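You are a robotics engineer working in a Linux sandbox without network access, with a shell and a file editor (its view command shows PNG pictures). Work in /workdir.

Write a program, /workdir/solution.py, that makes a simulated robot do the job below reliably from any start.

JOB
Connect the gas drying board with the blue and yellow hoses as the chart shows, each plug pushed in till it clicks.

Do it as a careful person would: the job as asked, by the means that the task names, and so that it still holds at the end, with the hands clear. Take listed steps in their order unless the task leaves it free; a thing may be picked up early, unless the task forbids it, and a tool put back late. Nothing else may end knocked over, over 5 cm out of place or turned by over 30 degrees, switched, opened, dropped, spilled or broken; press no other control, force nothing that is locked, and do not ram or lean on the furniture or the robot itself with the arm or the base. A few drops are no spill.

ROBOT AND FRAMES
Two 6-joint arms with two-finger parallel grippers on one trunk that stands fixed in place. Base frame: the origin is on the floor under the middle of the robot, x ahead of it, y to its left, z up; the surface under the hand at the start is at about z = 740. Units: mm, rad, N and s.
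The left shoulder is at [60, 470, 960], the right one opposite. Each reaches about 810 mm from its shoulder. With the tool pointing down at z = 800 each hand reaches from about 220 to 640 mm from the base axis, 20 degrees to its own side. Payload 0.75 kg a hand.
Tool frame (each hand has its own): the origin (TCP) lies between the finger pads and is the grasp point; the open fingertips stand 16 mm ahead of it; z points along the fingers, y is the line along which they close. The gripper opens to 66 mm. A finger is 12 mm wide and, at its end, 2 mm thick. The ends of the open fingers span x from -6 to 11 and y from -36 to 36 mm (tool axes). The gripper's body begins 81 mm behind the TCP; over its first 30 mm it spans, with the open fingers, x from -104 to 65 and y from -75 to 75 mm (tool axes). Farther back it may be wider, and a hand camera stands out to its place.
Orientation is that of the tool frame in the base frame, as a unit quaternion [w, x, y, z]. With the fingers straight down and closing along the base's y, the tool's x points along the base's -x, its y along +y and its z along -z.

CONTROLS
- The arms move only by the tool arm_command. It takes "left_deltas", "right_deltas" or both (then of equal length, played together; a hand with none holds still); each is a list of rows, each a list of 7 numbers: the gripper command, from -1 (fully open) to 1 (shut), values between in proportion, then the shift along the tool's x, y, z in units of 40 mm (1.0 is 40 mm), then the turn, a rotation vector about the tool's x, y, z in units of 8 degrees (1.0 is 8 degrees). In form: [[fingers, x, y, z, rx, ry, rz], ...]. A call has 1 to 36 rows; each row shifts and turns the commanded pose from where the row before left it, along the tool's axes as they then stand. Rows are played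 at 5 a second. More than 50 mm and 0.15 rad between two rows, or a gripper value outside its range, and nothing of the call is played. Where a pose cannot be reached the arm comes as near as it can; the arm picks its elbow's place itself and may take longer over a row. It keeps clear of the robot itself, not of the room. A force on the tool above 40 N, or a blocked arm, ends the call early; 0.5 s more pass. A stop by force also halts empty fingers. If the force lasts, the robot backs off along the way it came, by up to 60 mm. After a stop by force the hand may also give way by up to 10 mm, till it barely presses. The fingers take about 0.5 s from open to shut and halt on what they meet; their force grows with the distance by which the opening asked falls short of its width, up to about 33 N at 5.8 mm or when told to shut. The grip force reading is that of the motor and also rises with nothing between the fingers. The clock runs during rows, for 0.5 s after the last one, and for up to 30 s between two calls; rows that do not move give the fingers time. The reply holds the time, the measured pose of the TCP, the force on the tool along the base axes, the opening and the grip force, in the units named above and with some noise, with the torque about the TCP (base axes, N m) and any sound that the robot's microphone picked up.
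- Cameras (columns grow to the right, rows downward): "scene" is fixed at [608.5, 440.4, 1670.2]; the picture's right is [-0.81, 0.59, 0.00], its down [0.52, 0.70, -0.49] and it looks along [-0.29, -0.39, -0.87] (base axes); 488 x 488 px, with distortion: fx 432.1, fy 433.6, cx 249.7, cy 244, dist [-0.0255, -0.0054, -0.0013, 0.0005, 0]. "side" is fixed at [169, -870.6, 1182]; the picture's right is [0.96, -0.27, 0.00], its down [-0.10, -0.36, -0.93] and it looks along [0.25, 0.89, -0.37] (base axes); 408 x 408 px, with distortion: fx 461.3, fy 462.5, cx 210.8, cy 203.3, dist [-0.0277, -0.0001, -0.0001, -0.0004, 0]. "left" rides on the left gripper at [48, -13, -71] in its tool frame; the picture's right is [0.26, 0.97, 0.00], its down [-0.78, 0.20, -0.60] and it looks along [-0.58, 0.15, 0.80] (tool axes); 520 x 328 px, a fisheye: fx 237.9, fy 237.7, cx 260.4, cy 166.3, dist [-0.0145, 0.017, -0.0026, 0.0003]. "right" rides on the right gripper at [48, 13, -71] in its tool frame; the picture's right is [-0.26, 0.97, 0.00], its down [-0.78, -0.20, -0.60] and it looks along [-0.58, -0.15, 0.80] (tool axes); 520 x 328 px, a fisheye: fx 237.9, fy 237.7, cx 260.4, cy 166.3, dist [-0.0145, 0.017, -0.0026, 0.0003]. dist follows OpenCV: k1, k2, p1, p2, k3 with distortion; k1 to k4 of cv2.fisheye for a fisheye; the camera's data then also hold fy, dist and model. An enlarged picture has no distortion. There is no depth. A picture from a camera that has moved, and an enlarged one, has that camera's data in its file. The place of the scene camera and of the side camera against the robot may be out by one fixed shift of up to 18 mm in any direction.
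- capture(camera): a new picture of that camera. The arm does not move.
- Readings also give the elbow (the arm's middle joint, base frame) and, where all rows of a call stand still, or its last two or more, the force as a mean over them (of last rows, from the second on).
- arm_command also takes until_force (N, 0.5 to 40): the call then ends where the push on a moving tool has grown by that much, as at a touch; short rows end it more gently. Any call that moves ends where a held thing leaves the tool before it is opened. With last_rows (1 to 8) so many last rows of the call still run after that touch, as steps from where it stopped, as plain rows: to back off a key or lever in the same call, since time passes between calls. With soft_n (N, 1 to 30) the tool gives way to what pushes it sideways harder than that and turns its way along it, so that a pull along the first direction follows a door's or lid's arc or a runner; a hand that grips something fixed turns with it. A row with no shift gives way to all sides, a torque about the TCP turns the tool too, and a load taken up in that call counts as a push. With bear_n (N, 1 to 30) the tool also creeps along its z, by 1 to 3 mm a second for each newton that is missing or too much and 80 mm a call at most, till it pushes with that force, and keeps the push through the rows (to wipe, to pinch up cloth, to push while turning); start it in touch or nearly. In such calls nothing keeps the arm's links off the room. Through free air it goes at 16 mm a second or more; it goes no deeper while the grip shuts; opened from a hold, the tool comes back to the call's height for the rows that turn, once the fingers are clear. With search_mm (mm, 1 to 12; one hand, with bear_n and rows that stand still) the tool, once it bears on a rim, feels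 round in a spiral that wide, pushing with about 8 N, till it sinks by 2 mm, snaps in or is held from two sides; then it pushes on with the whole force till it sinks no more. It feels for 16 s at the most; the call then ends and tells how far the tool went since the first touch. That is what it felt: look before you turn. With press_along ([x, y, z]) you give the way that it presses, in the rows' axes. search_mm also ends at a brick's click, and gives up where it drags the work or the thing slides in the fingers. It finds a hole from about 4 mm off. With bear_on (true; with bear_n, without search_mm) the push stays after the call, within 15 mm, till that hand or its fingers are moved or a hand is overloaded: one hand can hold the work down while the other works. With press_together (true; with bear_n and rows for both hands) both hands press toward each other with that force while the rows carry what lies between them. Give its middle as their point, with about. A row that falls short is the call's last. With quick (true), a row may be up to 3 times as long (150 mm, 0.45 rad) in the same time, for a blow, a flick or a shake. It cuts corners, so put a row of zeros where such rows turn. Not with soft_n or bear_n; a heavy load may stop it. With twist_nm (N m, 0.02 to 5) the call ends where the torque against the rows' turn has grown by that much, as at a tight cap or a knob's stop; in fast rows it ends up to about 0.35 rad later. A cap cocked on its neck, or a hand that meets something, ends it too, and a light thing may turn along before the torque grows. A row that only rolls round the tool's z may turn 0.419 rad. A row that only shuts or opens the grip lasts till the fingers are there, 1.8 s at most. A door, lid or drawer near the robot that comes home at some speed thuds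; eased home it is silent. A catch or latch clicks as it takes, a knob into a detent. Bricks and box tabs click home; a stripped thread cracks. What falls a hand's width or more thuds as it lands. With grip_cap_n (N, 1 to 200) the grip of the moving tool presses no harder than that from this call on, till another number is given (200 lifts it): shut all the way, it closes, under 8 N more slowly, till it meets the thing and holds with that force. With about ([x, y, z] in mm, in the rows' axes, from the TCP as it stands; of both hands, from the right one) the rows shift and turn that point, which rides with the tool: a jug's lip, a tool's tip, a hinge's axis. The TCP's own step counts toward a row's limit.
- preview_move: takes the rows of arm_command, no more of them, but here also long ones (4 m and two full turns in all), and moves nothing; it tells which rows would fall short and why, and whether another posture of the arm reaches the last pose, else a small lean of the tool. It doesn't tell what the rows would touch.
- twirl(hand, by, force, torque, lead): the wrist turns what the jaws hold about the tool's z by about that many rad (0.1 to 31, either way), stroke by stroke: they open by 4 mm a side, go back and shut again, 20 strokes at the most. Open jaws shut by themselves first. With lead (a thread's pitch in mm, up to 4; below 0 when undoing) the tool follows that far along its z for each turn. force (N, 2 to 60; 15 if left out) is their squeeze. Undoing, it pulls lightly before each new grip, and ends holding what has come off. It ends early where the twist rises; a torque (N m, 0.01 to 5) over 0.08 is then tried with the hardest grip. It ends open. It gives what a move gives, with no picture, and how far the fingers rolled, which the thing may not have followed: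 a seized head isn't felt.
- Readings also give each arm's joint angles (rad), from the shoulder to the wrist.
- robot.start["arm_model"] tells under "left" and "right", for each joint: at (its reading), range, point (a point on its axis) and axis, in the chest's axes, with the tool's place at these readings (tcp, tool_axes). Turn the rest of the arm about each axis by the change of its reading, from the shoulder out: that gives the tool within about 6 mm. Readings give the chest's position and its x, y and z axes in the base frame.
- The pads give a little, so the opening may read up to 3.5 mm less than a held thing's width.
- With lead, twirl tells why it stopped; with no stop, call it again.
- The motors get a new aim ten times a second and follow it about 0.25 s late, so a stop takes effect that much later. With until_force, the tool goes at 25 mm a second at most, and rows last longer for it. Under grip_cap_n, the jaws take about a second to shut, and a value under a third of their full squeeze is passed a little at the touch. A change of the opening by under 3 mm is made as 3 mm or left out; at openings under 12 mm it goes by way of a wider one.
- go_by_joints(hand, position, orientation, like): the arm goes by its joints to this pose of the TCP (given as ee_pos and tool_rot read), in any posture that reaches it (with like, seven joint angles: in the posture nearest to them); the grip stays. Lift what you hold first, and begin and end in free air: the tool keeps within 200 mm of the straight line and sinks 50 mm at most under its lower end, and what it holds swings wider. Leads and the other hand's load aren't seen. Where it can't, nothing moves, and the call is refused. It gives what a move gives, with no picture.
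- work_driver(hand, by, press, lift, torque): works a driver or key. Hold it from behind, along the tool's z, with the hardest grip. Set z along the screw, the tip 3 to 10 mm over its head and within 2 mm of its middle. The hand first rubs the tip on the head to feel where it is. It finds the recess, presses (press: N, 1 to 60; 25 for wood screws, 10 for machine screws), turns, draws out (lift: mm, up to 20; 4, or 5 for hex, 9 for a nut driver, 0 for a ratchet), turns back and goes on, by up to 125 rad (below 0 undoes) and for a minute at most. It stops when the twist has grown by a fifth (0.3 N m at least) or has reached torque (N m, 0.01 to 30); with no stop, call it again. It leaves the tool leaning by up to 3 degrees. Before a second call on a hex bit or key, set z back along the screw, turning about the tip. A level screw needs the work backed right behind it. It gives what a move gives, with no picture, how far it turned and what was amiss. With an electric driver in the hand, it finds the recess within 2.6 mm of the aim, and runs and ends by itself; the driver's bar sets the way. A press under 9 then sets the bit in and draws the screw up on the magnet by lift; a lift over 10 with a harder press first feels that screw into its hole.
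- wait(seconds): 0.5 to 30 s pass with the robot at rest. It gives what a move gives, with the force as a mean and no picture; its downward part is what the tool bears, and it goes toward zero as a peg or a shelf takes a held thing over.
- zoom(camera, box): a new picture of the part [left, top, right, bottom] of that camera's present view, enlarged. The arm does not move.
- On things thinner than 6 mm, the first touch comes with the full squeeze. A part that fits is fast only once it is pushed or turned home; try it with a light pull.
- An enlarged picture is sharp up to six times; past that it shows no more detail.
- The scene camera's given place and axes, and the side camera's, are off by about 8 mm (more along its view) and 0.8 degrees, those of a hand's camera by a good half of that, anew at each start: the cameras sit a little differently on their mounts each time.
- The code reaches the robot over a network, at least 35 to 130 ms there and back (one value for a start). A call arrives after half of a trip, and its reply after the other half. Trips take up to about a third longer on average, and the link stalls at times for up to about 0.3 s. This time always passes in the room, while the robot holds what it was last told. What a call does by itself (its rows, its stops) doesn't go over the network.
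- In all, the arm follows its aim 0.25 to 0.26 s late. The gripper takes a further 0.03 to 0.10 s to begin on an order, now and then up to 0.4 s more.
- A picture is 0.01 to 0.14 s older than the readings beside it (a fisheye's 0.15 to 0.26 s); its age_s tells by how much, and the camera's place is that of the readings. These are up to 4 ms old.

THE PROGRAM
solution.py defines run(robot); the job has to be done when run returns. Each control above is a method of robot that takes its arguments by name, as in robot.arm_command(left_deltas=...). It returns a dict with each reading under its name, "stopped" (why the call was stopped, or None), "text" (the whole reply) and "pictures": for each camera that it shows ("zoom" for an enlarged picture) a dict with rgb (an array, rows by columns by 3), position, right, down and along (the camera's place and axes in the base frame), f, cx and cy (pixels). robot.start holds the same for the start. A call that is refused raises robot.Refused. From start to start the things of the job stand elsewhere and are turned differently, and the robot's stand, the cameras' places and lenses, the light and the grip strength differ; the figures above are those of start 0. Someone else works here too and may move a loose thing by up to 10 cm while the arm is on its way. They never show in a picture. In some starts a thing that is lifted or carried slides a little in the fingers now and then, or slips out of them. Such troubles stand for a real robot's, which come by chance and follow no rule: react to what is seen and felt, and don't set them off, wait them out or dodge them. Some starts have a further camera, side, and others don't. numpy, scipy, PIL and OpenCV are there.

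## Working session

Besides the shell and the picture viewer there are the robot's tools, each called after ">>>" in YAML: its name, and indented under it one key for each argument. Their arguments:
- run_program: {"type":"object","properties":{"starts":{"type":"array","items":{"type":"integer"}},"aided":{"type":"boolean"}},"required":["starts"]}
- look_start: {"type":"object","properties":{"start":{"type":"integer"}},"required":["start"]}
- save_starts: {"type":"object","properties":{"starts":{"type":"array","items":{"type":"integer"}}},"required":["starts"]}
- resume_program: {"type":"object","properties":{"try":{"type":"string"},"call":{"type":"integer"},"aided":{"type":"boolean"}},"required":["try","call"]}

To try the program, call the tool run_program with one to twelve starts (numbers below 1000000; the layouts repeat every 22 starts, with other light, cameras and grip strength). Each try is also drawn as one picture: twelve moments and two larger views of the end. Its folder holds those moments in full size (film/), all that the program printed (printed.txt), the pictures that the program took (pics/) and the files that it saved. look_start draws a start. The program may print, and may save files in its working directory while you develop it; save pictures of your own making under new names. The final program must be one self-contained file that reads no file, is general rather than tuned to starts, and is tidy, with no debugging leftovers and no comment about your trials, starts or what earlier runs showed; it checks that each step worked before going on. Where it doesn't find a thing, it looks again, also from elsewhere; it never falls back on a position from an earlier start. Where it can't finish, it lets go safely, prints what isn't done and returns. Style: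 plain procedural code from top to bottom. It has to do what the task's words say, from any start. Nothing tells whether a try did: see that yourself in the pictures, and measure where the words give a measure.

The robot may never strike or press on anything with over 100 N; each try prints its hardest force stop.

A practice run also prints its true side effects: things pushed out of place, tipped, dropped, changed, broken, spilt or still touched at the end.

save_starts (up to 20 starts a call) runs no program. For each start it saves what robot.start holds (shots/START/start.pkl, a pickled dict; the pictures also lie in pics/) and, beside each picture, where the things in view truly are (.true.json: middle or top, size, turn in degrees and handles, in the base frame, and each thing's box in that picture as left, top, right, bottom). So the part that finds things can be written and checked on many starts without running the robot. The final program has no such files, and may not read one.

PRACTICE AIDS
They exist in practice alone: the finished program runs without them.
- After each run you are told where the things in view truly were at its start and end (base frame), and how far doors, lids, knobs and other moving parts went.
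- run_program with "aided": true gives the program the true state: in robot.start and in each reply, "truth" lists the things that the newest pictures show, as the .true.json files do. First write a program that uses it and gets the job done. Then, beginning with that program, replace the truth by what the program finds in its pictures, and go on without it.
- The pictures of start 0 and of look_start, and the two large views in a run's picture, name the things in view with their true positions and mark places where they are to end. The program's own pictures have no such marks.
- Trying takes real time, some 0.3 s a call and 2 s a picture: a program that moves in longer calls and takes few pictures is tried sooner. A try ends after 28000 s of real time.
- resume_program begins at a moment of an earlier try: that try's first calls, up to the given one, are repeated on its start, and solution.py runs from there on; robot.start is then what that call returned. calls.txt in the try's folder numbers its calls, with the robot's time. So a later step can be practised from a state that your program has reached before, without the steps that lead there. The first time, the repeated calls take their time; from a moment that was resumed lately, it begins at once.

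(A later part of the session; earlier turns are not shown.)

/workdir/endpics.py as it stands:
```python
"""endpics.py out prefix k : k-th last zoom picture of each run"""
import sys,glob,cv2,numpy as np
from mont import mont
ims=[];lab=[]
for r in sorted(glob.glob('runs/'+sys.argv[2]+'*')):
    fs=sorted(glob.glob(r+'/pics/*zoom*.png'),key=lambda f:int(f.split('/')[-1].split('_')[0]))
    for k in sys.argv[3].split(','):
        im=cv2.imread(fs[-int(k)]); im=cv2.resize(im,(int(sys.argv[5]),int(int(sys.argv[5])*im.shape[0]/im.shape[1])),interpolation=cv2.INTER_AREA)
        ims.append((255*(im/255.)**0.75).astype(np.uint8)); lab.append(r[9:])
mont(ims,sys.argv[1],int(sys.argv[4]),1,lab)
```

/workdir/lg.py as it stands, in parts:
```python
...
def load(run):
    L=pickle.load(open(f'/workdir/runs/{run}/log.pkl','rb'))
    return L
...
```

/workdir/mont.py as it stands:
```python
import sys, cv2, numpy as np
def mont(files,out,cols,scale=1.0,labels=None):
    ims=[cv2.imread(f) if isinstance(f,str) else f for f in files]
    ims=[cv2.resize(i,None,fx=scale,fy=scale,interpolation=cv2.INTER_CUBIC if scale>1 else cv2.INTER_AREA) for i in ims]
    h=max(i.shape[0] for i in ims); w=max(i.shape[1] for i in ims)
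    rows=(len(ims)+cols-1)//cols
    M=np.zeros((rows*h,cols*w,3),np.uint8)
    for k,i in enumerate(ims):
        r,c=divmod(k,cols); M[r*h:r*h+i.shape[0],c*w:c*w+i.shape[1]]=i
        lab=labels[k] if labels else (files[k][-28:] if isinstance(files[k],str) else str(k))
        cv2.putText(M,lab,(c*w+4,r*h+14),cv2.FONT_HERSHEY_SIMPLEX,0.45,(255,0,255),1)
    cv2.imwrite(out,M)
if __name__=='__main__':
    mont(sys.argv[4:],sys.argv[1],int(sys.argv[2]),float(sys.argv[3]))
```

View /workdir/v/a.png

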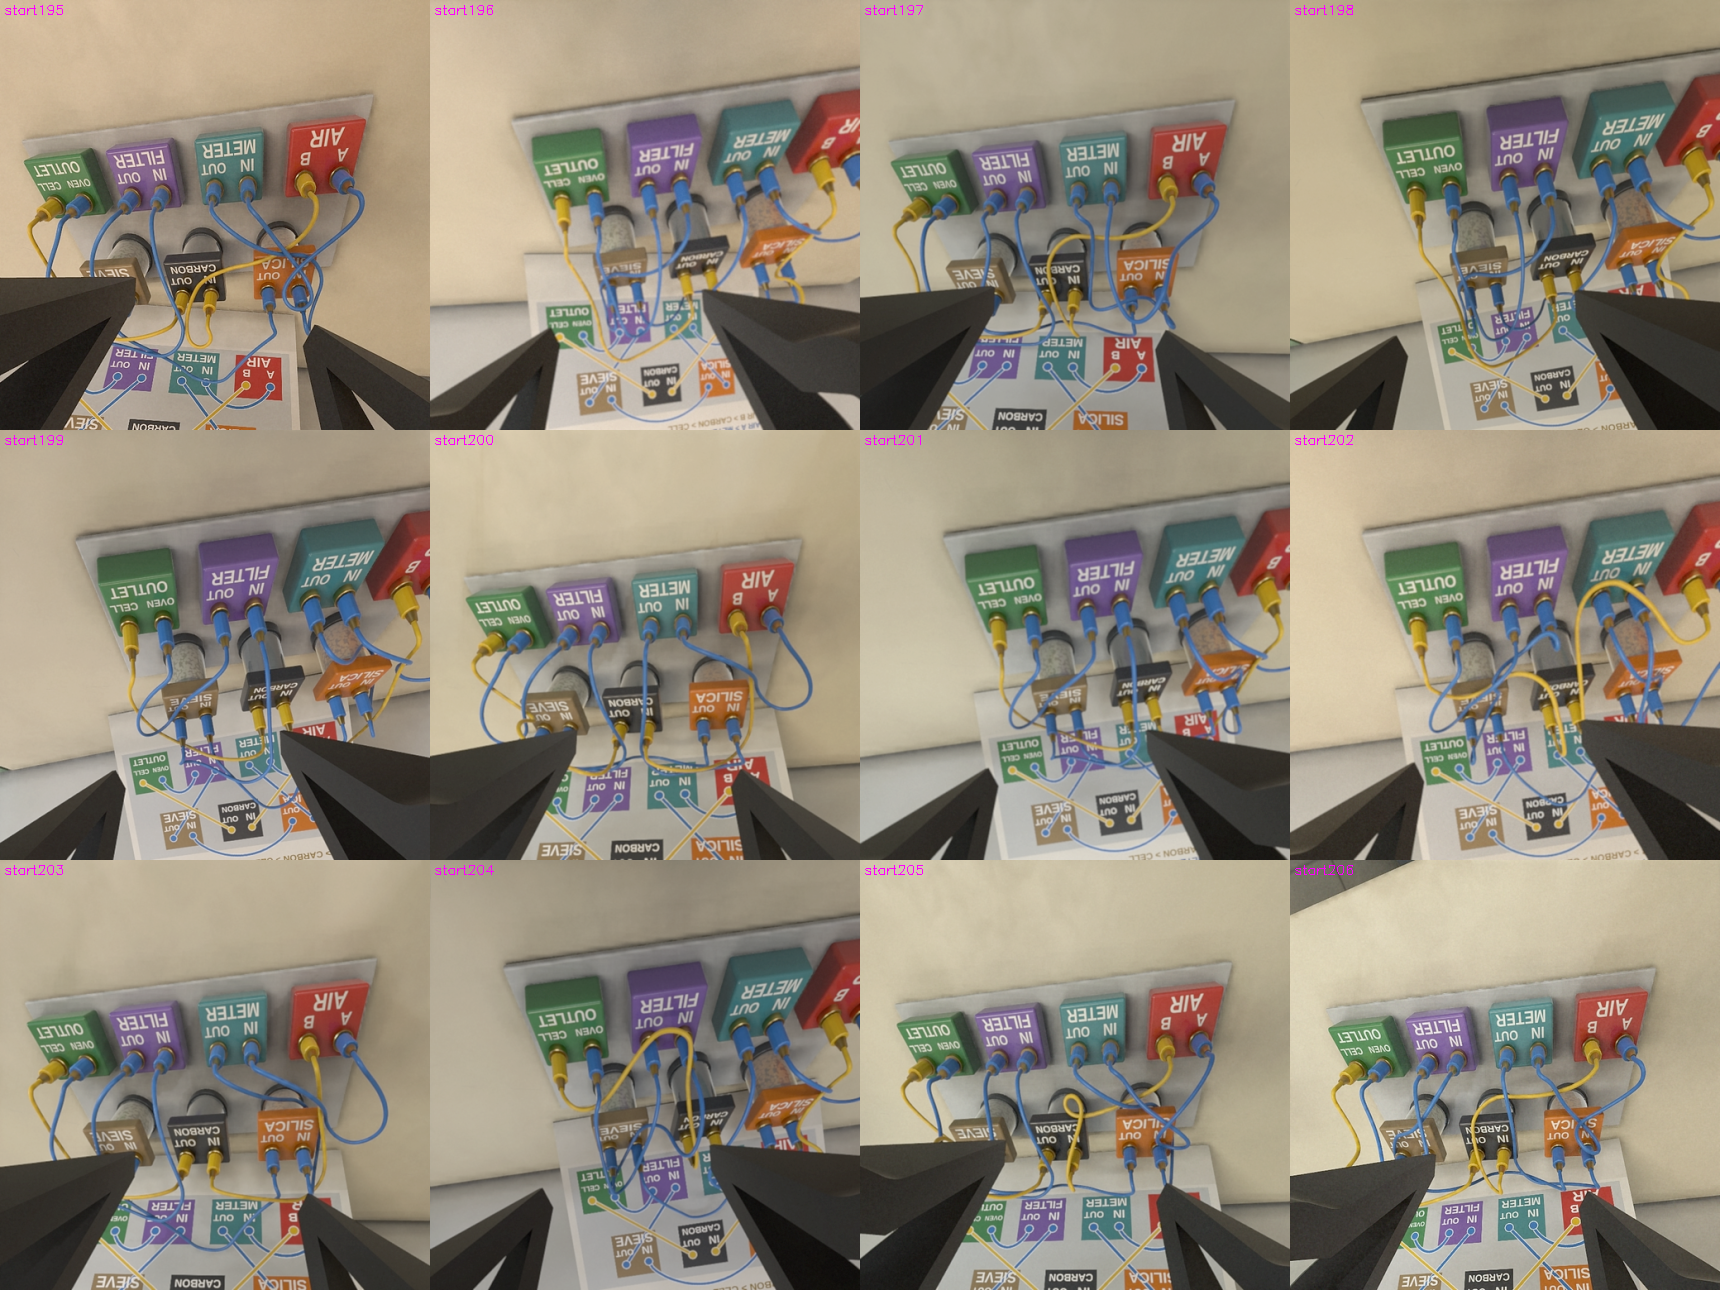

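View /workdir/runs/043_start206/film.png

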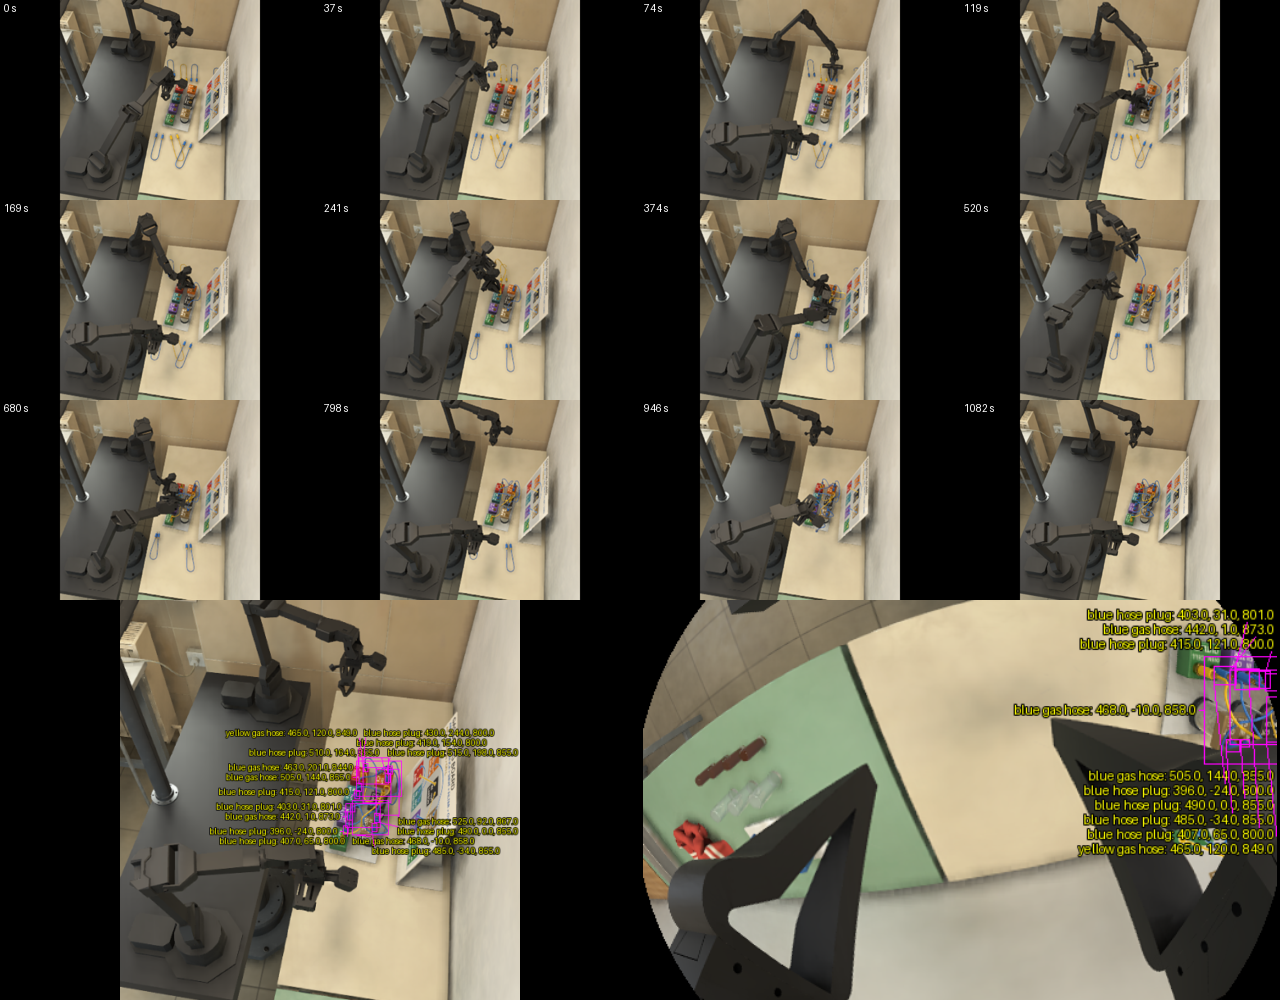

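>>> run_program:
  starts: [207,208,209,210,211,212,213,214,215,216]

```text
start 207: the program ran to its end; ended at 929 s after 494 calls; force stops 0; side effects: none; picture: runs/044_start207/film.png
truly, at the start (base frame, mm): blue gas hose middle [308.0, 336.0, 743.0]; blue hose plug middle [261.0, 249.0, 747.0], turned 159.0 degrees; blue hose plug middle [299.0, 238.0, 747.0], turned -8.0 degrees; blue gas hose middle [316.0, -364.0, 743.0]; blue hose plug middle [260.0, -284.0, 747.0], turned 26.0 degrees; blue hose plug middle [297.0, -268.0, 747.0], turned -160.0 degrees; blue gas hose middle [445.0, 356.0, 743.0]; blue hose plug middle [450.0, 258.0, 747.0], turned -170.0 degrees; blue hose plug middle [489.0, 268.0, 747.0], turned 19.0 degrees; blue gas hose middle [477.0, -383.0, 743.0]; blue hose plug middle [463.0, -286.0, 747.0], turned -1.0 degrees; blue hose plug middle [503.0, -289.0, 747.0], turned 173.0 degrees; blue gas hose middle [542.0, 329.0, 743.0]; blue hose plug middle [562.0, 233.0, 747.0], turned -161.0 degrees; blue hose plug middle [599.0, 249.0, 747.0], turned 28.0 degrees; yellow gas hose middle [371.0, 359.0, 755.0]
truly, at the end (base frame, mm): blue gas hose middle [394.0, 94.0, 868.0]; blue hose plug middle [352.0, 46.0, 800.0], turned 17.0 degrees; blue hose plug middle [348.0, 136.0, 800.0], turned 179.0 degrees; blue gas hose middle [398.0, -102.0, 873.0]; blue hose plug middle [356.0, -78.0, 800.0], turned 154.0 degrees; blue hose plug middle [358.0, -134.0, 800.0], turned 1.0 degrees; blue gas hose middle [479.0, -1.0, 877.0]; blue hose plug middle [441.0, 70.0, 855.0], turned 175.0 degrees; blue hose plug middle [447.0, -95.0, 855.0], turned -19.0 degrees; blue gas hose middle [409.0, -97.0, 852.0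]; blue hose plug middle [448.0, -130.0, 855.0], turned 4.0 degrees; blue hose plug middle [355.0, -44.0, 800.0], turned -169.0 degrees; blue gas hose middle [415.0, 84.0, 859.0]; blue hose plug middle [440.0, 104.0, 855.0], turned 179.0 degrees; blue hose plug middle [353.0, 12.0, 800.0], turned -9.0 degrees; yellow gas hose middle [408.0, 88.0, 860.0]

start 208: the program ran to its end; ended at 983 s after 512 calls; force stops 0; side effects: none; picture: runs/044_start208/film.png
truly, at the start (base frame, mm): blue gas hose middle [247.0, 331.0, 743.0]; blue hose plug middle [278.0, 237.0, 747.0], turned -150.0 degrees; blue hose plug middle [313.0, 257.0, 747.0], turned -151.0 degrees; blue gas hose middle [319.0, -402.0, 743.0]; blue hose plug middle [277.0, -312.0, 747.0], turned 16.0 degrees; blue hose plug middle [316.0, -303.0, 747.0], turned -170.0 degrees; blue gas hose middle [494.0, 323.0, 743.0]; blue hose plug middle [457.0, 232.0, 747.0], turned 164.0 degrees; blue hose plug middle [496.0, 225.0, 747.0], turned -6.0 degrees; blue gas hose middle [480.0, -400.0, 743.0]; blue hose plug middle [436.0, -312.0, 747.0], turned 18.0 degrees; blue hose plug middle [474.0, -302.0, 747.0], turned -168.0 degrees; blue gas hose middle [604.0, 337.0, 743.0]; blue hose plug middle [563.0, 247.0, 747.0], turned 163.0 degrees; blue hose plug middle [603.0, 238.0, 747.0], turned -8.0 degrees; yellow gas hose middle [372.0, 333.0, 743.0]
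truly, at the end (base frame, mm): blue gas hose middle [406.0, 107.0, 867.0]; blue hose plug middle [362.0, 59.0, 800.0], turned 26.0 degrees; blue hose plug middle [359.0, 149.0, 800.0], turned 170.0 degrees; blue gas hose middle [410.0, -94.0, 873.0]; blue hose plug middle [368.0, -65.0, 800.0], turned 155.0 degrees; blue hose plug middle [369.0, -121.0, 800.0], turned 1.0 degrees; blue gas hose middle [489.0, 13.0, 877.0]; blue hose plug middle [451.0, 84.0, 855.0], turned 176.0 degrees; blue hose plug middle [458.0, -82.0, 856.0], turned -14.0 degrees; blue gas hose middle [438.0, -95.0, 858.0]; blue hose plug middle [459.0, -116.0, 855.0], turned 1.0 degrees; blue hose plug middle [366.0, -31.0, 800.0], turned -145.0 degrees; blue gas hose middle [425.0, 99.0, 856.0]; blue hose plug middle [450.0, 118.0, 855.0], turned 164.0 degrees; blue hose plug middle [364.0, 25.0, 800.0], turned 15.0 degrees; yellow gas hose middle [376.0, 36.0, 832.0]

start 209: the program ran to its end; ended at 965 s after 502 calls; force stops 0; side effects: none; picture: runs/044_start209/film.png
truly, at the start (base frame, mm): blue gas hose middle [304.0, 407.0, 743.0]; blue hose plug middle [311.0, 309.0, 747.0], turned -169.0 degrees; blue hose plug middle [350.0, 320.0, 747.0], turned 21.0 degrees; blue gas hose middle [375.0, -263.0, 743.0]; blue hose plug middle [318.0, -184.0, 747.0], turned 27.0 degrees; blue hose plug middle [354.0, -167.0, 747.0], turned -159.0 degrees; blue gas hose middle [554.0, 382.0, 743.0]; blue hose plug middle [498.0, 301.0, 747.0], turned 152.0 degrees; blue hose plug middle [534.0, 286.0, 747.0], turned -19.0 degrees; blue gas hose middle [539.0, -344.0, 743.0]; blue hose plug middle [518.0, -248.0, 747.0], turned 3.0 degrees; blue hose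 plug middle [559.0, -248.0, 747.0], turned 177.0 degrees; blue gas hose middle [630.0, 386.0, 743.0]; blue hose plug middle [613.0, 289.0, 747.0], turned 177.0 degrees; blue hose plug middle [653.0, 290.0, 747.0], turned 6.0 degrees; yellow gas hose middle [424.0, 407.0, 743.0]
truly, at the end (base frame, mm): blue gas hose middle [528.0, 65.0, 873.0]; blue hose plug middle [446.0, 40.0, 800.0], turned 38.0 degrees; blue hose plug middle [533.0, 131.0, 855.0], turned 179.0 degrees; blue gas hose middle [490.0, -73.0, 873.0]; blue hose plug middle [447.0, -50.0, 800.0], turned 152.0 degrees; blue hose plug middle [448.0, -106.0, 800.0], turned 2.0 degrees; blue gas hose middle [567.0, 25.0, 872.0]; blue hose plug middle [534.0, 97.0, 856.0], turned 173.0 degrees; blue hose plug middle [538.0, -69.0, 855.0], turned -16.0 degrees; blue gas hose middle [519.0, -82.0, 858.0]; blue hose plug middle [538.0, -103.0, 855.0], turned 2.0 degrees; blue hose plug middle [447.0, -16.0, 800.0], turned -151.0 degrees; blue gas hose middle [478.0, 151.0, 837.0]; blue hose plug middle [442.0, 164.0, 800.0], turned -176.0 degrees; blue hose plug middle [445.0, 74.0, 800.0], turned -1.0 degrees; yellow gas hose middle [507.0, 100.0, 890.0]

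start 210: the program ran to its end; ended at 1025 s after 532 calls; force stops 0; side effects: none; picture: runs/044_start210/film.png
truly, at the start (base frame, mm): blue gas hose middle [327.0, 285.0, 743.0]; blue hose plug middle [315.0, 188.0, 747.0], turned 180.0 degrees; blue hose plug middle [355.0, 191.0, 747.0], turned 9.0 degrees; blue gas hose middle [348.0, -348.0, 743.0]; blue hose plug middle [303.0, -260.0, 747.0], turned -169.0 degrees; blue hose plug middle [347.0, -249.0, 747.0], turned -174.0 degrees; blue gas hose middle [525.0, 324.0, 745.0]; blue hose plug middle [502.0, 229.0, 747.0], turned -11.0 degrees; blue hose plug middle [539.0, 227.0, 747.0], turned -3.0 degrees; blue gas hose middle [465.0, -354.0, 743.0]; blue hose plug middle [507.0, -265.0, 747.0], turned -34.0 degrees; blue hose plug middle [539.0, -289.0, 747.0], turned 140.0 degrees; blue gas hose middle [664.0, 341.0, 743.0]; blue hose plug middle [603.0, 265.0, 747.0], turned 148.0 degrees; blue hose plug middle [638.0, 247.0, 747.0], turned -23.0 degrees; yellow gas hose middle [485.0, 303.0, 743.0]
truly, at the end (base frame, mm): blue gas hose middle [519.0, 12.0, 872.0]; blue hose plug middle [435.0, -8.0, 800.0], turned -3.0 degrees; blue hose plug middle [528.0, 78.0, 855.0], turned 178.0 degrees; blue gas hose middle [514.0, -91.0, 871.0]; blue hose plug middle [433.0, -64.0, 800.0], turned 158.0 degrees; blue hose plug middle [519.0, -156.0, 855.0], turned -2.0 degrees; blue gas hose middle [554.0, -29.0, 870.0]; blue hose plug middle [526.0, 44.0, 855.0], turned -176.0 degrees; blue hose plug middle [521.0, -122.0, 855.0], turned -20.0 degrees; blue gas hose middle [464.0, -164.0, 850.0]; blue hose plug middle [429.0, -154.0, 800.0], turned 15.0 degrees; blue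 hose plug middle [432.0, -98.0, 800.0], turned 159.0 degrees; blue gas hose middle [473.0, 102.0, 837.0]; blue hose plug middle [439.0, 116.0, 800.0], turned -167.0 degrees; blue hose plug middle [436.0, 26.0, 800.0], turned -10.0 degrees; yellow gas hose middle [503.0, 49.0, 889.0]

start 211: the program ran to its end; ended at 1101 s after 575 calls; force stops 0; side effects: none; picture: runs/044_start211/film.png
truly, at the start (base frame, mm): blue gas hose middle [336.0, 502.0, 743.0]; blue hose plug middle [304.0, 409.0, 747.0], turned 168.0 degrees; blue hose plug middle [344.0, 404.0, 747.0], turned -3.0 degrees; blue gas hose middle [325.0, -237.0, 743.0]; blue hose plug middle [309.0, -140.0, 747.0], turned 1.0 degrees; blue hose plug middle [349.0, -142.0, 747.0], turned 175.0 degrees; blue gas hose middle [528.0, 477.0, 743.0]; blue hose plug middle [491.0, 386.0, 747.0], turned 165.0 degrees; blue hose plug middle [531.0, 379.0, 747.0], turned -6.0 degrees; blue gas hose middle [563.0, -249.0, 743.0]; blue hose plug middle [536.0, -154.0, 747.0], turned 7.0 degrees; blue hose plug middle [576.0, -151.0, 747.0], turned -179.0 degrees; blue gas hose middle [627.0, 456.0, 743.0]; blue hose plug middle [574.0, 373.0, 747.0], turned 155.0 degrees; blue hose plug middle [612.0, 359.0, 747.0], turned -16.0 degrees; yellow gas hose middle [455.0, 465.0, 743.0]
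truly, at the end (base frame, mm): blue gas hose middle [479.0, 182.0, 875.0]; blue hose plug middle [499.0, 254.0, 855.0], turned 31.0 degrees; blue hose plug middle [419.0, 156.0, 801.0], turned -174.0 degrees; blue gas hose middle [473.0, 42.0, 873.0]; blue hose plug middle [429.0, 66.0, 800.0], turned 166.0 degrees; blue hose plug middle [434.0, 10.0, 800.0], turned 5.0 degrees; blue gas hose middle [542.0, 152.0, 874.0]; blue hose plug middle [503.0, 220.0, 855.0], turned 178.0 degrees; blue hose plug middle [520.0, 55.0, 855.0], turned 0.0 degrees; blue gas hose middle [509.0, 51.0, 860.0]; blue hose plug middle [524.0, 21.0, 855.0], turned 17.0 degrees; blue hose plug middle [425.0, 100.0, 800.0], turned -138.0 degrees; blue gas hose middle [449.0, 246.0, 844.0]; blue hose plug middle [415.0, 190.0, 801.0], turned -172.0 degrees; blue hose plug middle [406.0, 279.0, 801.0], turned 5.0 degrees; yellow gas hose middle [471.0, 169.0, 851.0]

start 212: the program ran to its end; ended at 1007 s after 548 calls; force stops 0; side effects: none; picture: runs/044_start212/film.png
truly, at the start (base frame, mm): blue gas hose middle [345.0, 280.0, 743.0]; blue hose plug middle [361.0, 183.0, 747.0], turned -160.0 degrees; blue hose plug middle [399.0, 197.0, 747.0], turned 34.0 degrees; blue gas hose middle [351.0, -347.0, 743.0]; blue hose plug middle [352.0, -249.0, 747.0], turned -9.0 degrees; blue hose plug middle [391.0, -258.0, 747.0], turned 165.0 degrees; blue gas hose middle [567.0, 314.0, 743.0]; blue hose plug middle [549.0, 218.0, 747.0], turned 177.0 degrees; blue hose plug middle [589.0, 219.0, 747.0], turned 6.0 degrees; blue gas hose middle [598.0, -400.0, 743.0]; blue hose plug middle [591.0, -302.0, 747.0], turned -4.0 degrees; blue hose plug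 middle [631.0, -307.0, 747.0], turned 170.0 degrees; blue gas hose middle [682.0, 308.0, 743.0]; blue hose plug middle [696.0, 210.0, 747.0], turned -165.0 degrees; blue hose plug middle [734.0, 224.0, 747.0], turned 24.0 degrees; yellow gas hose middle [477.0, 351.0, 743.0]
truly, at the end (base frame, mm): blue gas hose middle [607.0, -28.0, 899.0]; blue hose plug middle [558.0, -115.0, 855.0], turned 10.0 degrees; blue hose plug middle [567.0, 50.0, 855.0], turned 172.0 degrees; blue gas hose middle [547.0, -85.0, 887.0]; blue hose plug middle [471.0, -55.0, 800.0], turned 145.0 degrees; blue hose plug middle [556.0, -149.0, 855.0], turned -3.0 degrees; blue gas hose middle [542.0, 68.0, 859.0]; blue hose plug middle [569.0, 84.0, 855.0], turned 175.0 degrees; blue hose plug middle [474.0, 1.0, 800.0], turned -10.0 degrees; blue gas hose middle [507.0, -151.0, 848.0]; blue hose plug middle [466.0, -145.0, 801.0], turned -5.0 degrees; blue hose plug middle [469.0, -89.0, 800.0], turned 171.0 degrees; blue gas hose middle [514.0, 111.0, 840.0]; blue hose plug middle [481.0, 125.0, 800.0], turned -167.0 degrees; blue hose plug middle [476.0, 35.0, 800.0], turned -3.0 degrees; yellow gas hose middle [558.0, 66.0, 867.0]

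start 213: the program ran to its end; ended at 952 s after 500 calls; force stops 0; side effects: none; picture: runs/044_start213/film.png
truly, at the start (base frame, mm): blue gas hose middle [385.0, 312.0, 743.0]; blue hose plug middle [375.0, 214.0, 747.0], turned -179.0 degrees; blue hose plug middle [415.0, 218.0, 747.0], turned 11.0 degrees; blue gas hose middle [425.0, -395.0, 743.0]; blue hose plug middle [382.0, -307.0, 747.0], turned 17.0 degrees; blue hose plug middle [420.0, -297.0, 747.0], turned -169.0 degrees; blue gas hose middle [539.0, 353.0, 743.0]; blue hose plug middle [547.0, 255.0, 747.0], turned -168.0 degrees; blue hose plug middle [586.0, 266.0, 747.0], turned 21.0 degrees; blue gas hose middle [595.0, -402.0, 743.0]; blue hose plug middle [554.0, -313.0, 747.0], turned 16.0 degrees; blue hose plug middle [593.0, -304.0, 747.0], turned -170.0 degrees; blue gas hose middle [679.0, 340.0, 743.0]; blue hose plug middle [642.0, 249.0, 747.0], turned 165.0 degrees; blue hose plug middle [681.0, 242.0, 747.0], turned -6.0 degrees; yellow gas hose middle [475.0, 314.0, 743.0]
truly, at the end (base frame, mm): blue gas hose middle [602.0, 2.0, 897.0]; blue hose plug middle [567.0, -90.0, 856.0], turned 18.0 degrees; blue hose plug middle [548.0, 74.0, 855.0], turned 164.0 degrees; blue gas hose middle [554.0, -60.0, 884.0]; blue hose plug middle [472.0, -46.0, 800.0], turned 132.0 degrees; blue hose plug middle [571.0, -125.0, 855.0], turned 19.0 degrees; blue gas hose middle [517.0, 89.0, 858.0]; blue hose plug middle [544.0, 108.0, 855.0], turned -164.0 degrees; blue hose plug middle [465.0, 9.0, 800.0], turned -4.0 degrees; blue gas hose middle [523.0, -133.0, 848.0]; blue hose plug middle [481.0, -136.0, 800.0], turned -3.0 degrees; blue hose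 plug middle [475.0, -80.0, 800.0], turned 179.0 degrees; blue gas hose middle [487.0, 126.0, 843.0]; blue hose plug middle [452.0, 132.0, 801.0], turned -160.0 degrees; blue hose plug middle [461.0, 43.0, 800.0], turned -3.0 degrees; yellow gas hose middle [535.0, 89.0, 869.0]

start 214: the program ran to its end; ended at 994 s after 522 calls; force stops 0; side effects: none; picture: runs/044_start214/film.png
truly, at the start (base frame, mm): blue gas hose middle [312.0, 290.0, 743.0]; blue hose plug middle [259.0, 208.0, 747.0], turned 154.0 degrees; blue hose plug middle [297.0, 193.0, 747.0], turned -16.0 degrees; blue gas hose middle [277.0, -361.0, 744.0]; blue hose plug middle [267.0, -263.0, 747.0], turned -3.0 degrees; blue hose plug middle [290.0, -268.0, 747.0], turned 2.0 degrees; blue gas hose middle [450.0, 330.0, 745.0]; blue hose plug middle [448.0, 233.0, 747.0], turned -171.0 degrees; blue hose plug middle [483.0, 238.0, 747.0], turned -169.0 degrees; blue gas hose middle [502.0, -348.0, 743.0]; blue hose plug middle [468.0, -256.0, 747.0], turned 12.0 degrees; blue hose plug middle [508.0, -250.0, 747.0], turned -175.0 degrees; blue gas hose middle [588.0, 362.0, 743.0]; blue hose plug middle [545.0, 274.0, 747.0], turned 161.0 degrees; blue hose plug middle [584.0, 264.0, 747.0], turned -10.0 degrees; yellow gas hose middle [401.0, 339.0, 744.0]
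truly, at the end (base frame, mm): blue gas hose middle [433.0, 86.0, 867.0]; blue hose plug middle [391.0, 38.0, 800.0], turned 21.0 degrees; blue hose plug middle [386.0, 128.0, 800.0], turned -178.0 degrees; blue gas hose middle [439.0, -105.0, 873.0]; blue hose plug middle [397.0, -86.0, 800.0], turned 178.0 degrees; blue hose plug middle [399.0, -142.0, 800.0], turned 3.0 degrees; blue gas hose middle [510.0, -8.0, 869.0]; blue hose plug middle [479.0, 63.0, 855.0], turned 165.0 degrees; blue hose plug middle [487.0, -102.0, 855.0], turned 4.0 degrees; blue gas hose middle [470.0, -107.0, 864.0]; blue hose plug middle [489.0, -136.0, 855.0], turned 2.0 degrees; blue hose plug middle [395.0, -52.0, 800.0], turned -146.0 degrees; blue gas hose middle [456.0, 75.0, 859.0]; blue hose plug middle [478.0, 97.0, 855.0], turned -180.0 degrees; blue hose plug middle [392.0, 4.0, 800.0], turned -7.0 degrees; yellow gas hose middle [469.0, 78.0, 865.0]

start 215: the program ran to its end; ended at 1055 s after 576 calls; force stops 0; side effects: none; picture: runs/044_start215/film.png
truly, at the start (base frame, mm): blue gas hose middle [448.0, 497.0, 745.0]; blue hose plug middle [438.0, 399.0, 747.0], turned -174.0 degrees; blue hose plug middle [479.0, 404.0, 747.0], turned -171.0 degrees; blue gas hose middle [374.0, -267.0, 743.0]; blue hose plug middle [348.0, -173.0, 747.0], turned 5.0 degrees; blue hose plug middle [388.0, -169.0, 747.0], turned 6.0 degrees; blue gas hose middle [561.0, 437.0, 743.0]; blue hose plug middle [549.0, 339.0, 747.0], turned -180.0 degrees; blue hose plug middle [589.0, 343.0, 747.0], turned 10.0 degrees; blue gas hose middle [588.0, -270.0, 743.0]; blue hose plug middle [587.0, -172.0, 747.0], turned -8.0 degrees; blue hose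 plug middle [627.0, -180.0, 747.0], turned 165.0 degrees; blue gas hose middle [688.0, 443.0, 743.0]; blue hose plug middle [659.0, 349.0, 747.0], turned 170.0 degrees; blue hose plug middle [699.0, 345.0, 747.0], turned -1.0 degrees; yellow gas hose middle [475.0, 413.0, 743.0]
truly, at the end (base frame, mm): blue gas hose middle [565.0, 63.0, 863.0]; blue hose plug middle [570.0, 137.0, 855.0], turned 156.0 degrees; blue hose plug middle [524.0, -23.0, 856.0], turned 10.0 degrees; blue gas hose middle [526.0, 8.0, 871.0]; blue hose plug middle [453.0, 54.0, 800.0], turned 148.0 degrees; blue hose plug middle [515.0, -56.0, 855.0], turned -10.0 degrees; blue gas hose middle [543.0, 167.0, 849.0]; blue hose plug middle [579.0, 169.0, 855.0], turned 177.0 degrees; blue hose plug middle [469.0, 108.0, 800.0], turned 7.0 degrees; blue gas hose middle [467.0, -47.0, 843.0]; blue hose plug middle [428.0, -32.0, 800.0], turned -16.0 degrees; blue hose plug middle [444.0, 22.0, 800.0], turned 166.0 degrees; blue gas hose middle [528.0, 185.0, 847.0]; blue hose plug middle [478.0, 141.0, 800.0], turned -171.0 degrees; blue hose plug middle [502.0, 228.0, 800.0], turned 4.0 degrees; yellow gas hose middle [538.0, 104.0, 858.0]

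start 216: the program ran to its end; ended at 999 s after 515 calls; force stops 0; side effects: none; picture: runs/044_start216/film.png
truly, at the start (base frame, mm): blue gas hose middle [311.0, 341.0, 743.0]; blue hose plug middle [263.0, 255.0, 747.0], turned 158.0 degrees; blue hose plug middle [301.0, 243.0, 747.0], turned -13.0 degrees; blue gas hose middle [303.0, -371.0, 743.0]; blue hose plug middle [268.0, -279.0, 747.0], turned 12.0 degrees; blue hose plug middle [308.0, -273.0, 747.0], turned -174.0 degrees; blue gas hose middle [435.0, 369.0, 744.0]; blue hose plug middle [440.0, 273.0, 747.0], turned 12.0 degrees; blue hose plug middle [474.0, 277.0, 747.0], turned 13.0 degrees; blue gas hose middle [445.0, -363.0, 743.0]; blue hose plug middle [457.0, -263.0, 747.0], turned -12.0 degrees; blue hose plug middle [493.0, -281.0, 747.0], turned 163.0 degrees; blue gas hose middle [608.0, 339.0, 743.0]; blue hose plug middle [556.0, 256.0, 747.0], turned 155.0 degrees; blue hose plug middle [593.0, 242.0, 747.0], turned -16.0 degrees; yellow gas hose middle [383.0, 369.0, 744.0]
truly, at the end (base frame, mm): blue gas hose middle [385.0, 102.0, 867.0]; blue hose plug middle [350.0, 47.0, 800.0], turned 19.0 degrees; blue hose plug middle [337.0, 136.0, 800.0], turned -157.0 degrees; blue gas hose middle [419.0, -105.0, 865.0]; blue hose plug middle [368.0, -76.0, 800.0], turned 147.0 degrees; blue hose plug middle [375.0, -131.0, 800.0], turned 10.0 degrees; blue gas hose middle [480.0, 14.0, 876.0]; blue hose plug middle [437.0, 80.0, 855.0], turned -167.0 degrees; blue hose plug middle [460.0, -84.0, 855.0], turned -12.0 degrees; blue gas hose middle [446.0, -89.0, 861.0]; blue hose plug middle [464.0, -118.0, 855.0], turned 16.0 degrees; blue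 hose plug middle [363.0, -42.0, 800.0], turned -138.0 degrees; blue gas hose middle [415.0, 91.0, 858.0]; blue hose plug middle [432.0, 114.0, 855.0], turned -172.0 degrees; blue hose plug middle [355.0, 13.0, 800.0], turned -6.0 degrees; yellow gas hose middle [365.0, 21.0, 835.0]
```

```bash
cd /workdir; cmp solution.py runs/044_start216/solution.py && cmp solution.py runs/043_start195/solution.py && echo same; cat runs/044_*/printed.txt | wc -c; python endpics.py v/a.png 044 3 4 430
python - <<'EOF'
import glob,json,numpy as np
# count hose lifts / table looks per run from the camera heights of the zoom pictures
for r in sorted(glob.glob('runs/04[34]_*')):
    fs=sorted(glob.glob(r+'/pics/*zoom.json'),key=lambda f:int(f.split('/')[-1].split('_')[0]))
    P=np.array([json.load(open(f))['position'] for f in fs]); A=np.array([json.load(open(f))['along'] for f in fs])
    s=''.join('T' if p[2]>1030 and a[2]<-0.85 else 'p' if p[2]<925 and a[2]<-0.8 else 'h' if p[2]>935 else 'i' for p,a in zip(P,A))
    print(r[9:],s)
EOF
```

```text
same
0
start195 TppphhhhiiiiiiTppphhhhiiiiiiTppTppphhhhiiiiiiiiiiTppphhhhiiiiiiTppphhhhiiiiiiiiiiTppphhhhiiiiiiTppphhhhiiiiiihhhhh
start196 TppphhhhiiiiiiTppphhhhiiiiiiTppphhhhiiiiiiTppphhhhiiiiiiTppphhhhiiiiiiiiTppphhhhiiiiiiTppphhhhiiiiiihhhhhh
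start197 TppphhhhiiiiiiTppphhhhiiiiiiTppphhhhiiiiiiiiiiTppphhhhiiiiiiiiiiTTppphhhhiiiiiiiiiiTppphhhhiiiiiiTTTTppphhhhiiiiiihhhhh
start198 TppphhhhiiiiiiTppphhhhiiiiiiTppphhhhiiiiiiTppphhhhiiiiiiTppphhhhiiiiiiTppphhhhiiiiiiTppphhhhiiiiiihhhhhh
start199 TppphhhhiiiiiiTppphhhhiiiiiiTppphhhhiiiiiiTppphhhhiiiiiiTppphhhhiiiiiiTppphhhhiiiiiiTppphhhhiiiiiihhhhh
start200 TppphhhhiiiiiiTppphhhhiiiiiiTppphhhhiiiiiiTppphhhhiiiiiiTppphhhhiiiiiiTppphhhhiiiiiiTppphhhhiiiiiihhhhh
start201 TppphhhhiiiiiiTppphhhhiiiiiiTppphhhhiiiiiiTppphhhhiiiiiiTppphhhhiiiiiiTppphhhhhTppphhhhiiiiiiTppphhhhiiiiiihhhhh
start202 TppphhhhiiiiiiTppphhhhiiiiiiTppphhhhiiiiiiTppphhhhiiiiiiTppphhhhiiiiiiTppTppphhhhiiiiiiTppphhhhiiiiiiiihhhhhh
start203 TppphhhhiiiiiiTppphhhhiiiiiiTppphhhhiiiiiiTppphhhhiiiiiiTppphhhhiiiiiiTppphhhhhTppphhhhiiiiiiTppphhhhiiiiiihhhhh
start204 TppphhhhiiiiiiTppphhhhiiiiiiTppphhhhiiiiiiTppphhhhiiiiiiTppphhhhiiiiiiTppphhhhiiiiiiTppphhhhiiiiiihhhhhh
start205 TppphhhhiiiiiiTppphhhhiiiiiiTppphhhhiiiiiiiiiiTppphhhhiiiiiiTppphhhhiiiiiiiiiiiiTppphhhhiiiiiiTppphhhhiiiiiihhhhh
start206 TppphhhhiiiiiiiiTppphhhhiiiiiiTppphhhhiiiiiiiiiiTppphhhhiiiiiiTppphhhhiiiiiiiiiiTppphhhhiiiiiiTppphhhhiiiiiiiihhhhh
start207 TppphhhhiiiiiiTppphhhhiiiiiiTppphhhhiiiiiiTppphhhhiiiiiiTppphhhhiiiiiiTppphhhhiiiiiiTppphhhhiiiiiihhhhhh
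start208 TppphhhhiiiiiiTppphhhhiiiiiiTppphhhhiiiiiiTppphhhhiiiiiiTppphhhhiiiiiiTppphhhhiiiiiiiiTppphhhhiiiiiihhhhhh
start209 TppphhhhiiiiiiTppphhhhiiiiiiTppphhhhiiiiiiTppphhhhiiiiiiTppphhhhiiiiiiTppphhhhiiiiiiTppphhhhiiiiiihhhhhh
start210 TppphhhhiiiiiiTppphhhhiiiiiiTppphhhhiiiiiiTppphhhhiiiiiiTppphhhhiiiiiiTppTppphhhhiiiiiiTppphhhhiiiiiihhhhh
start211 TppphhhhiiiiiiTppphhhhiiiiiiTppphhhhiiiiiiiiiiTppphhhhiiiiiiiiiiTppphhhhiiiiiiiiiiTppphhhhiiiiiiTppphhhhiiiiiihhhhh
start212 TppphhhhiiiiiiTppphhhhiiiiiiiiTppphhhhiiiiiiTppphhhhiiiiiiTppphhhhiiiiiiTppphhhhiiiiiiTppphhhhiiiiiiiihhhhh
start213 TppphhhhiiiiiiTppphhhhiiiiiiTppphhhhiiiiiiTppphhhhiiiiiiTppphhhhiiiiiiTppphhhhiiiiiiTppphhhhiiiiiihhhhh
start214 TppphhhhiiiiiiTppphhhhiiiiiiTppphhhhiiiiiiTppphhhhiiiiiiTppphhhhiiiiiiiiTppphhhhiiiiiiTppphhhhiiiiiihhhhhh
start215 TppphhhhiiiiiiTppphhhhiiiiiiTppphhhhiiiiiiiiiiiiTppphhhhiiiiiiTppphhhhiiiiiiiiiiTppphhhhiiiiiiTppphhhhiiiiiiiihhhhh
start216 TppphhhhiiiiiiiiTppphhhhiiiiiiTppphhhhiiiiiiTppphhhhiiiiiiTppphhhhiiiiiiTppphhhhiiiiiiTppphhhhiiiiiihhhhhh
```

View /workdir/v/a.png

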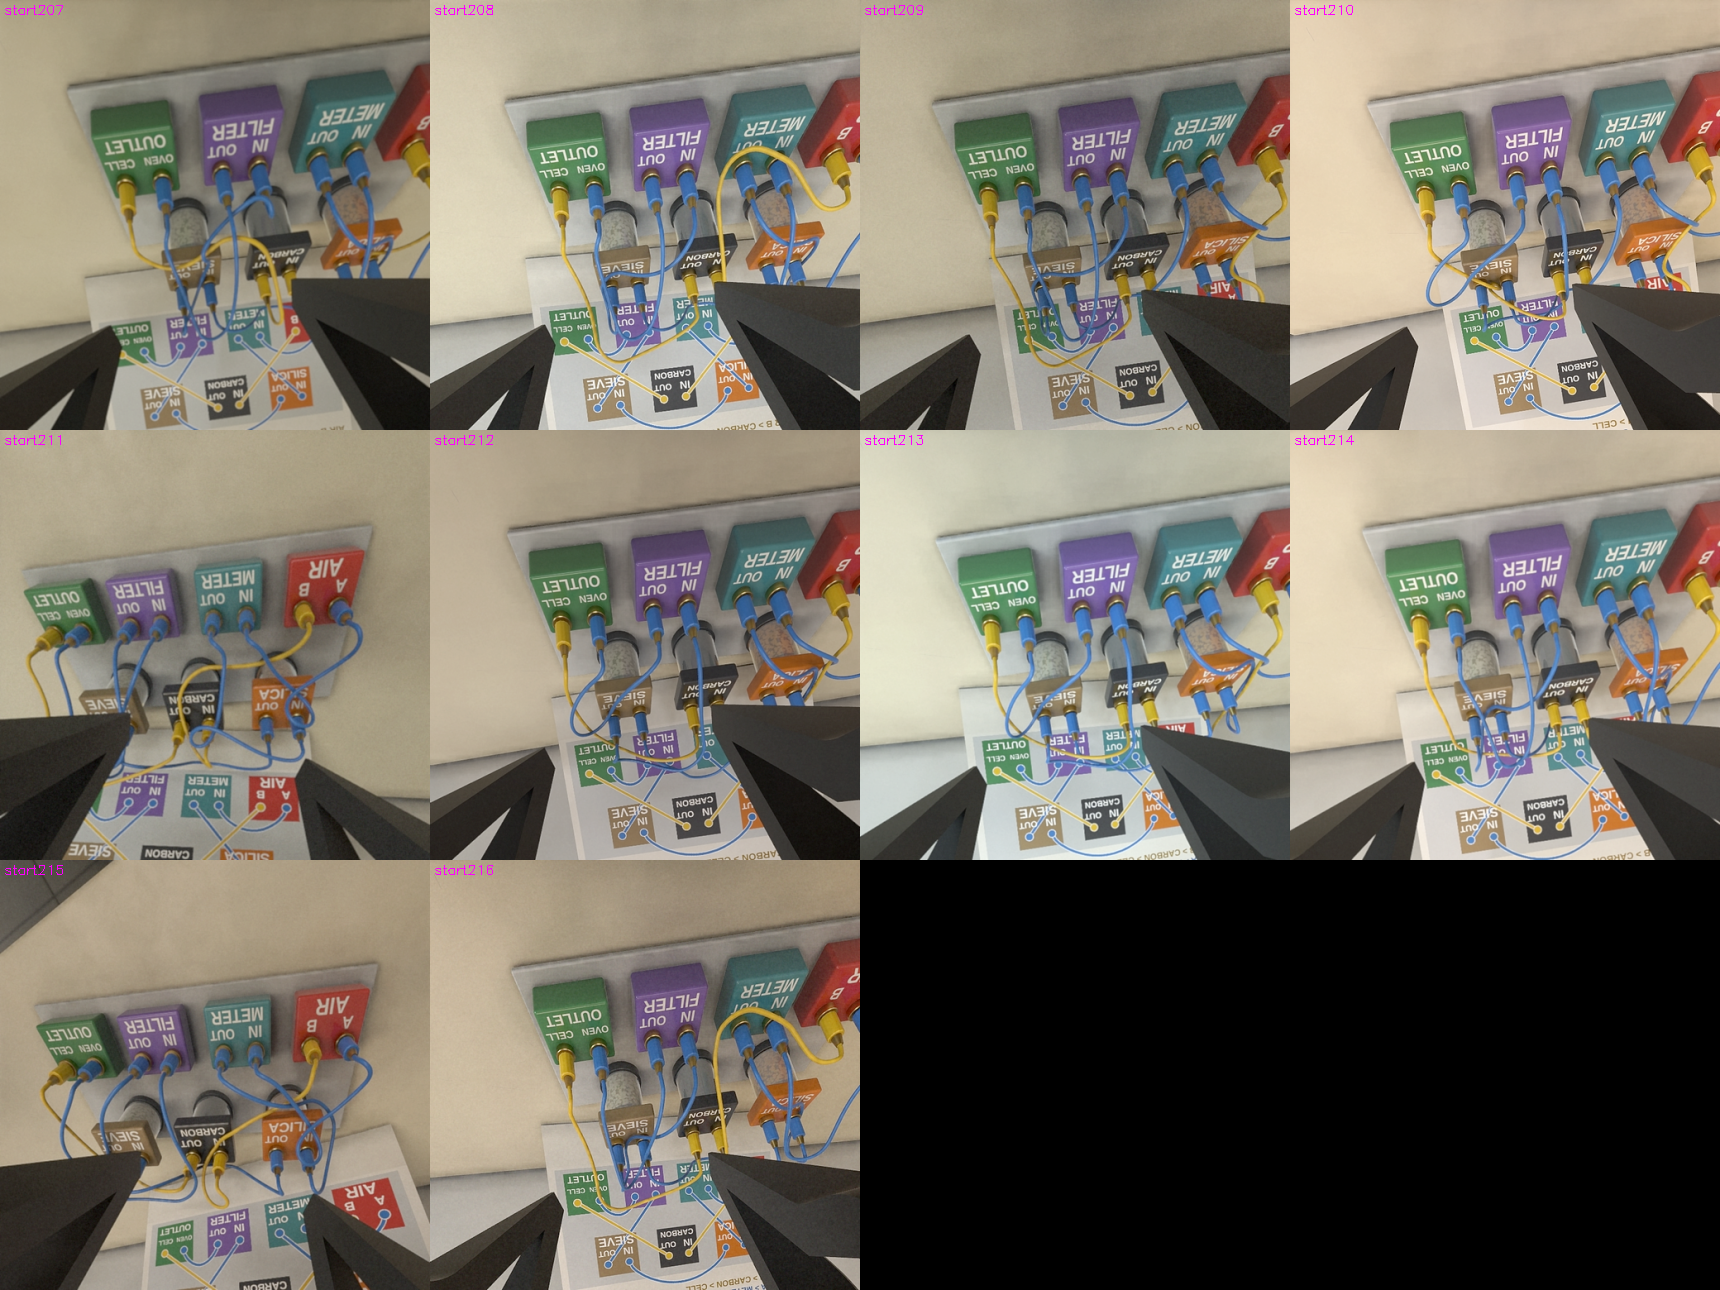

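```bash
cd /workdir && python - <<'EOF'
import glob,json,cv2,numpy as np
from mont import mont
ims=[];lab=[]
for r in ('runs/043_start201','runs/043_start203'):
    fs=sorted(glob.glob(r+'/pics/*zoom.json'),key=lambda f:int(f.split('/')[-1].split('_')[0]))
    for f in fs[72:82]:
        im=cv2.resize(cv2.imread(f[:-4]+'png'),(340,340),interpolation=cv2.INTER_AREA)
        ims.append((255*(im/255.)**0.75).astype(np.uint8)); lab.append(r[14:]+':'+f.split('/')[-1].split('_')[0]+' '+' '.join(str(int(x)) for x in json.load(open(f))['position']))
mont(ims,'v/a.png',5,1,lab)
EOF
```

```text
(no output)
```

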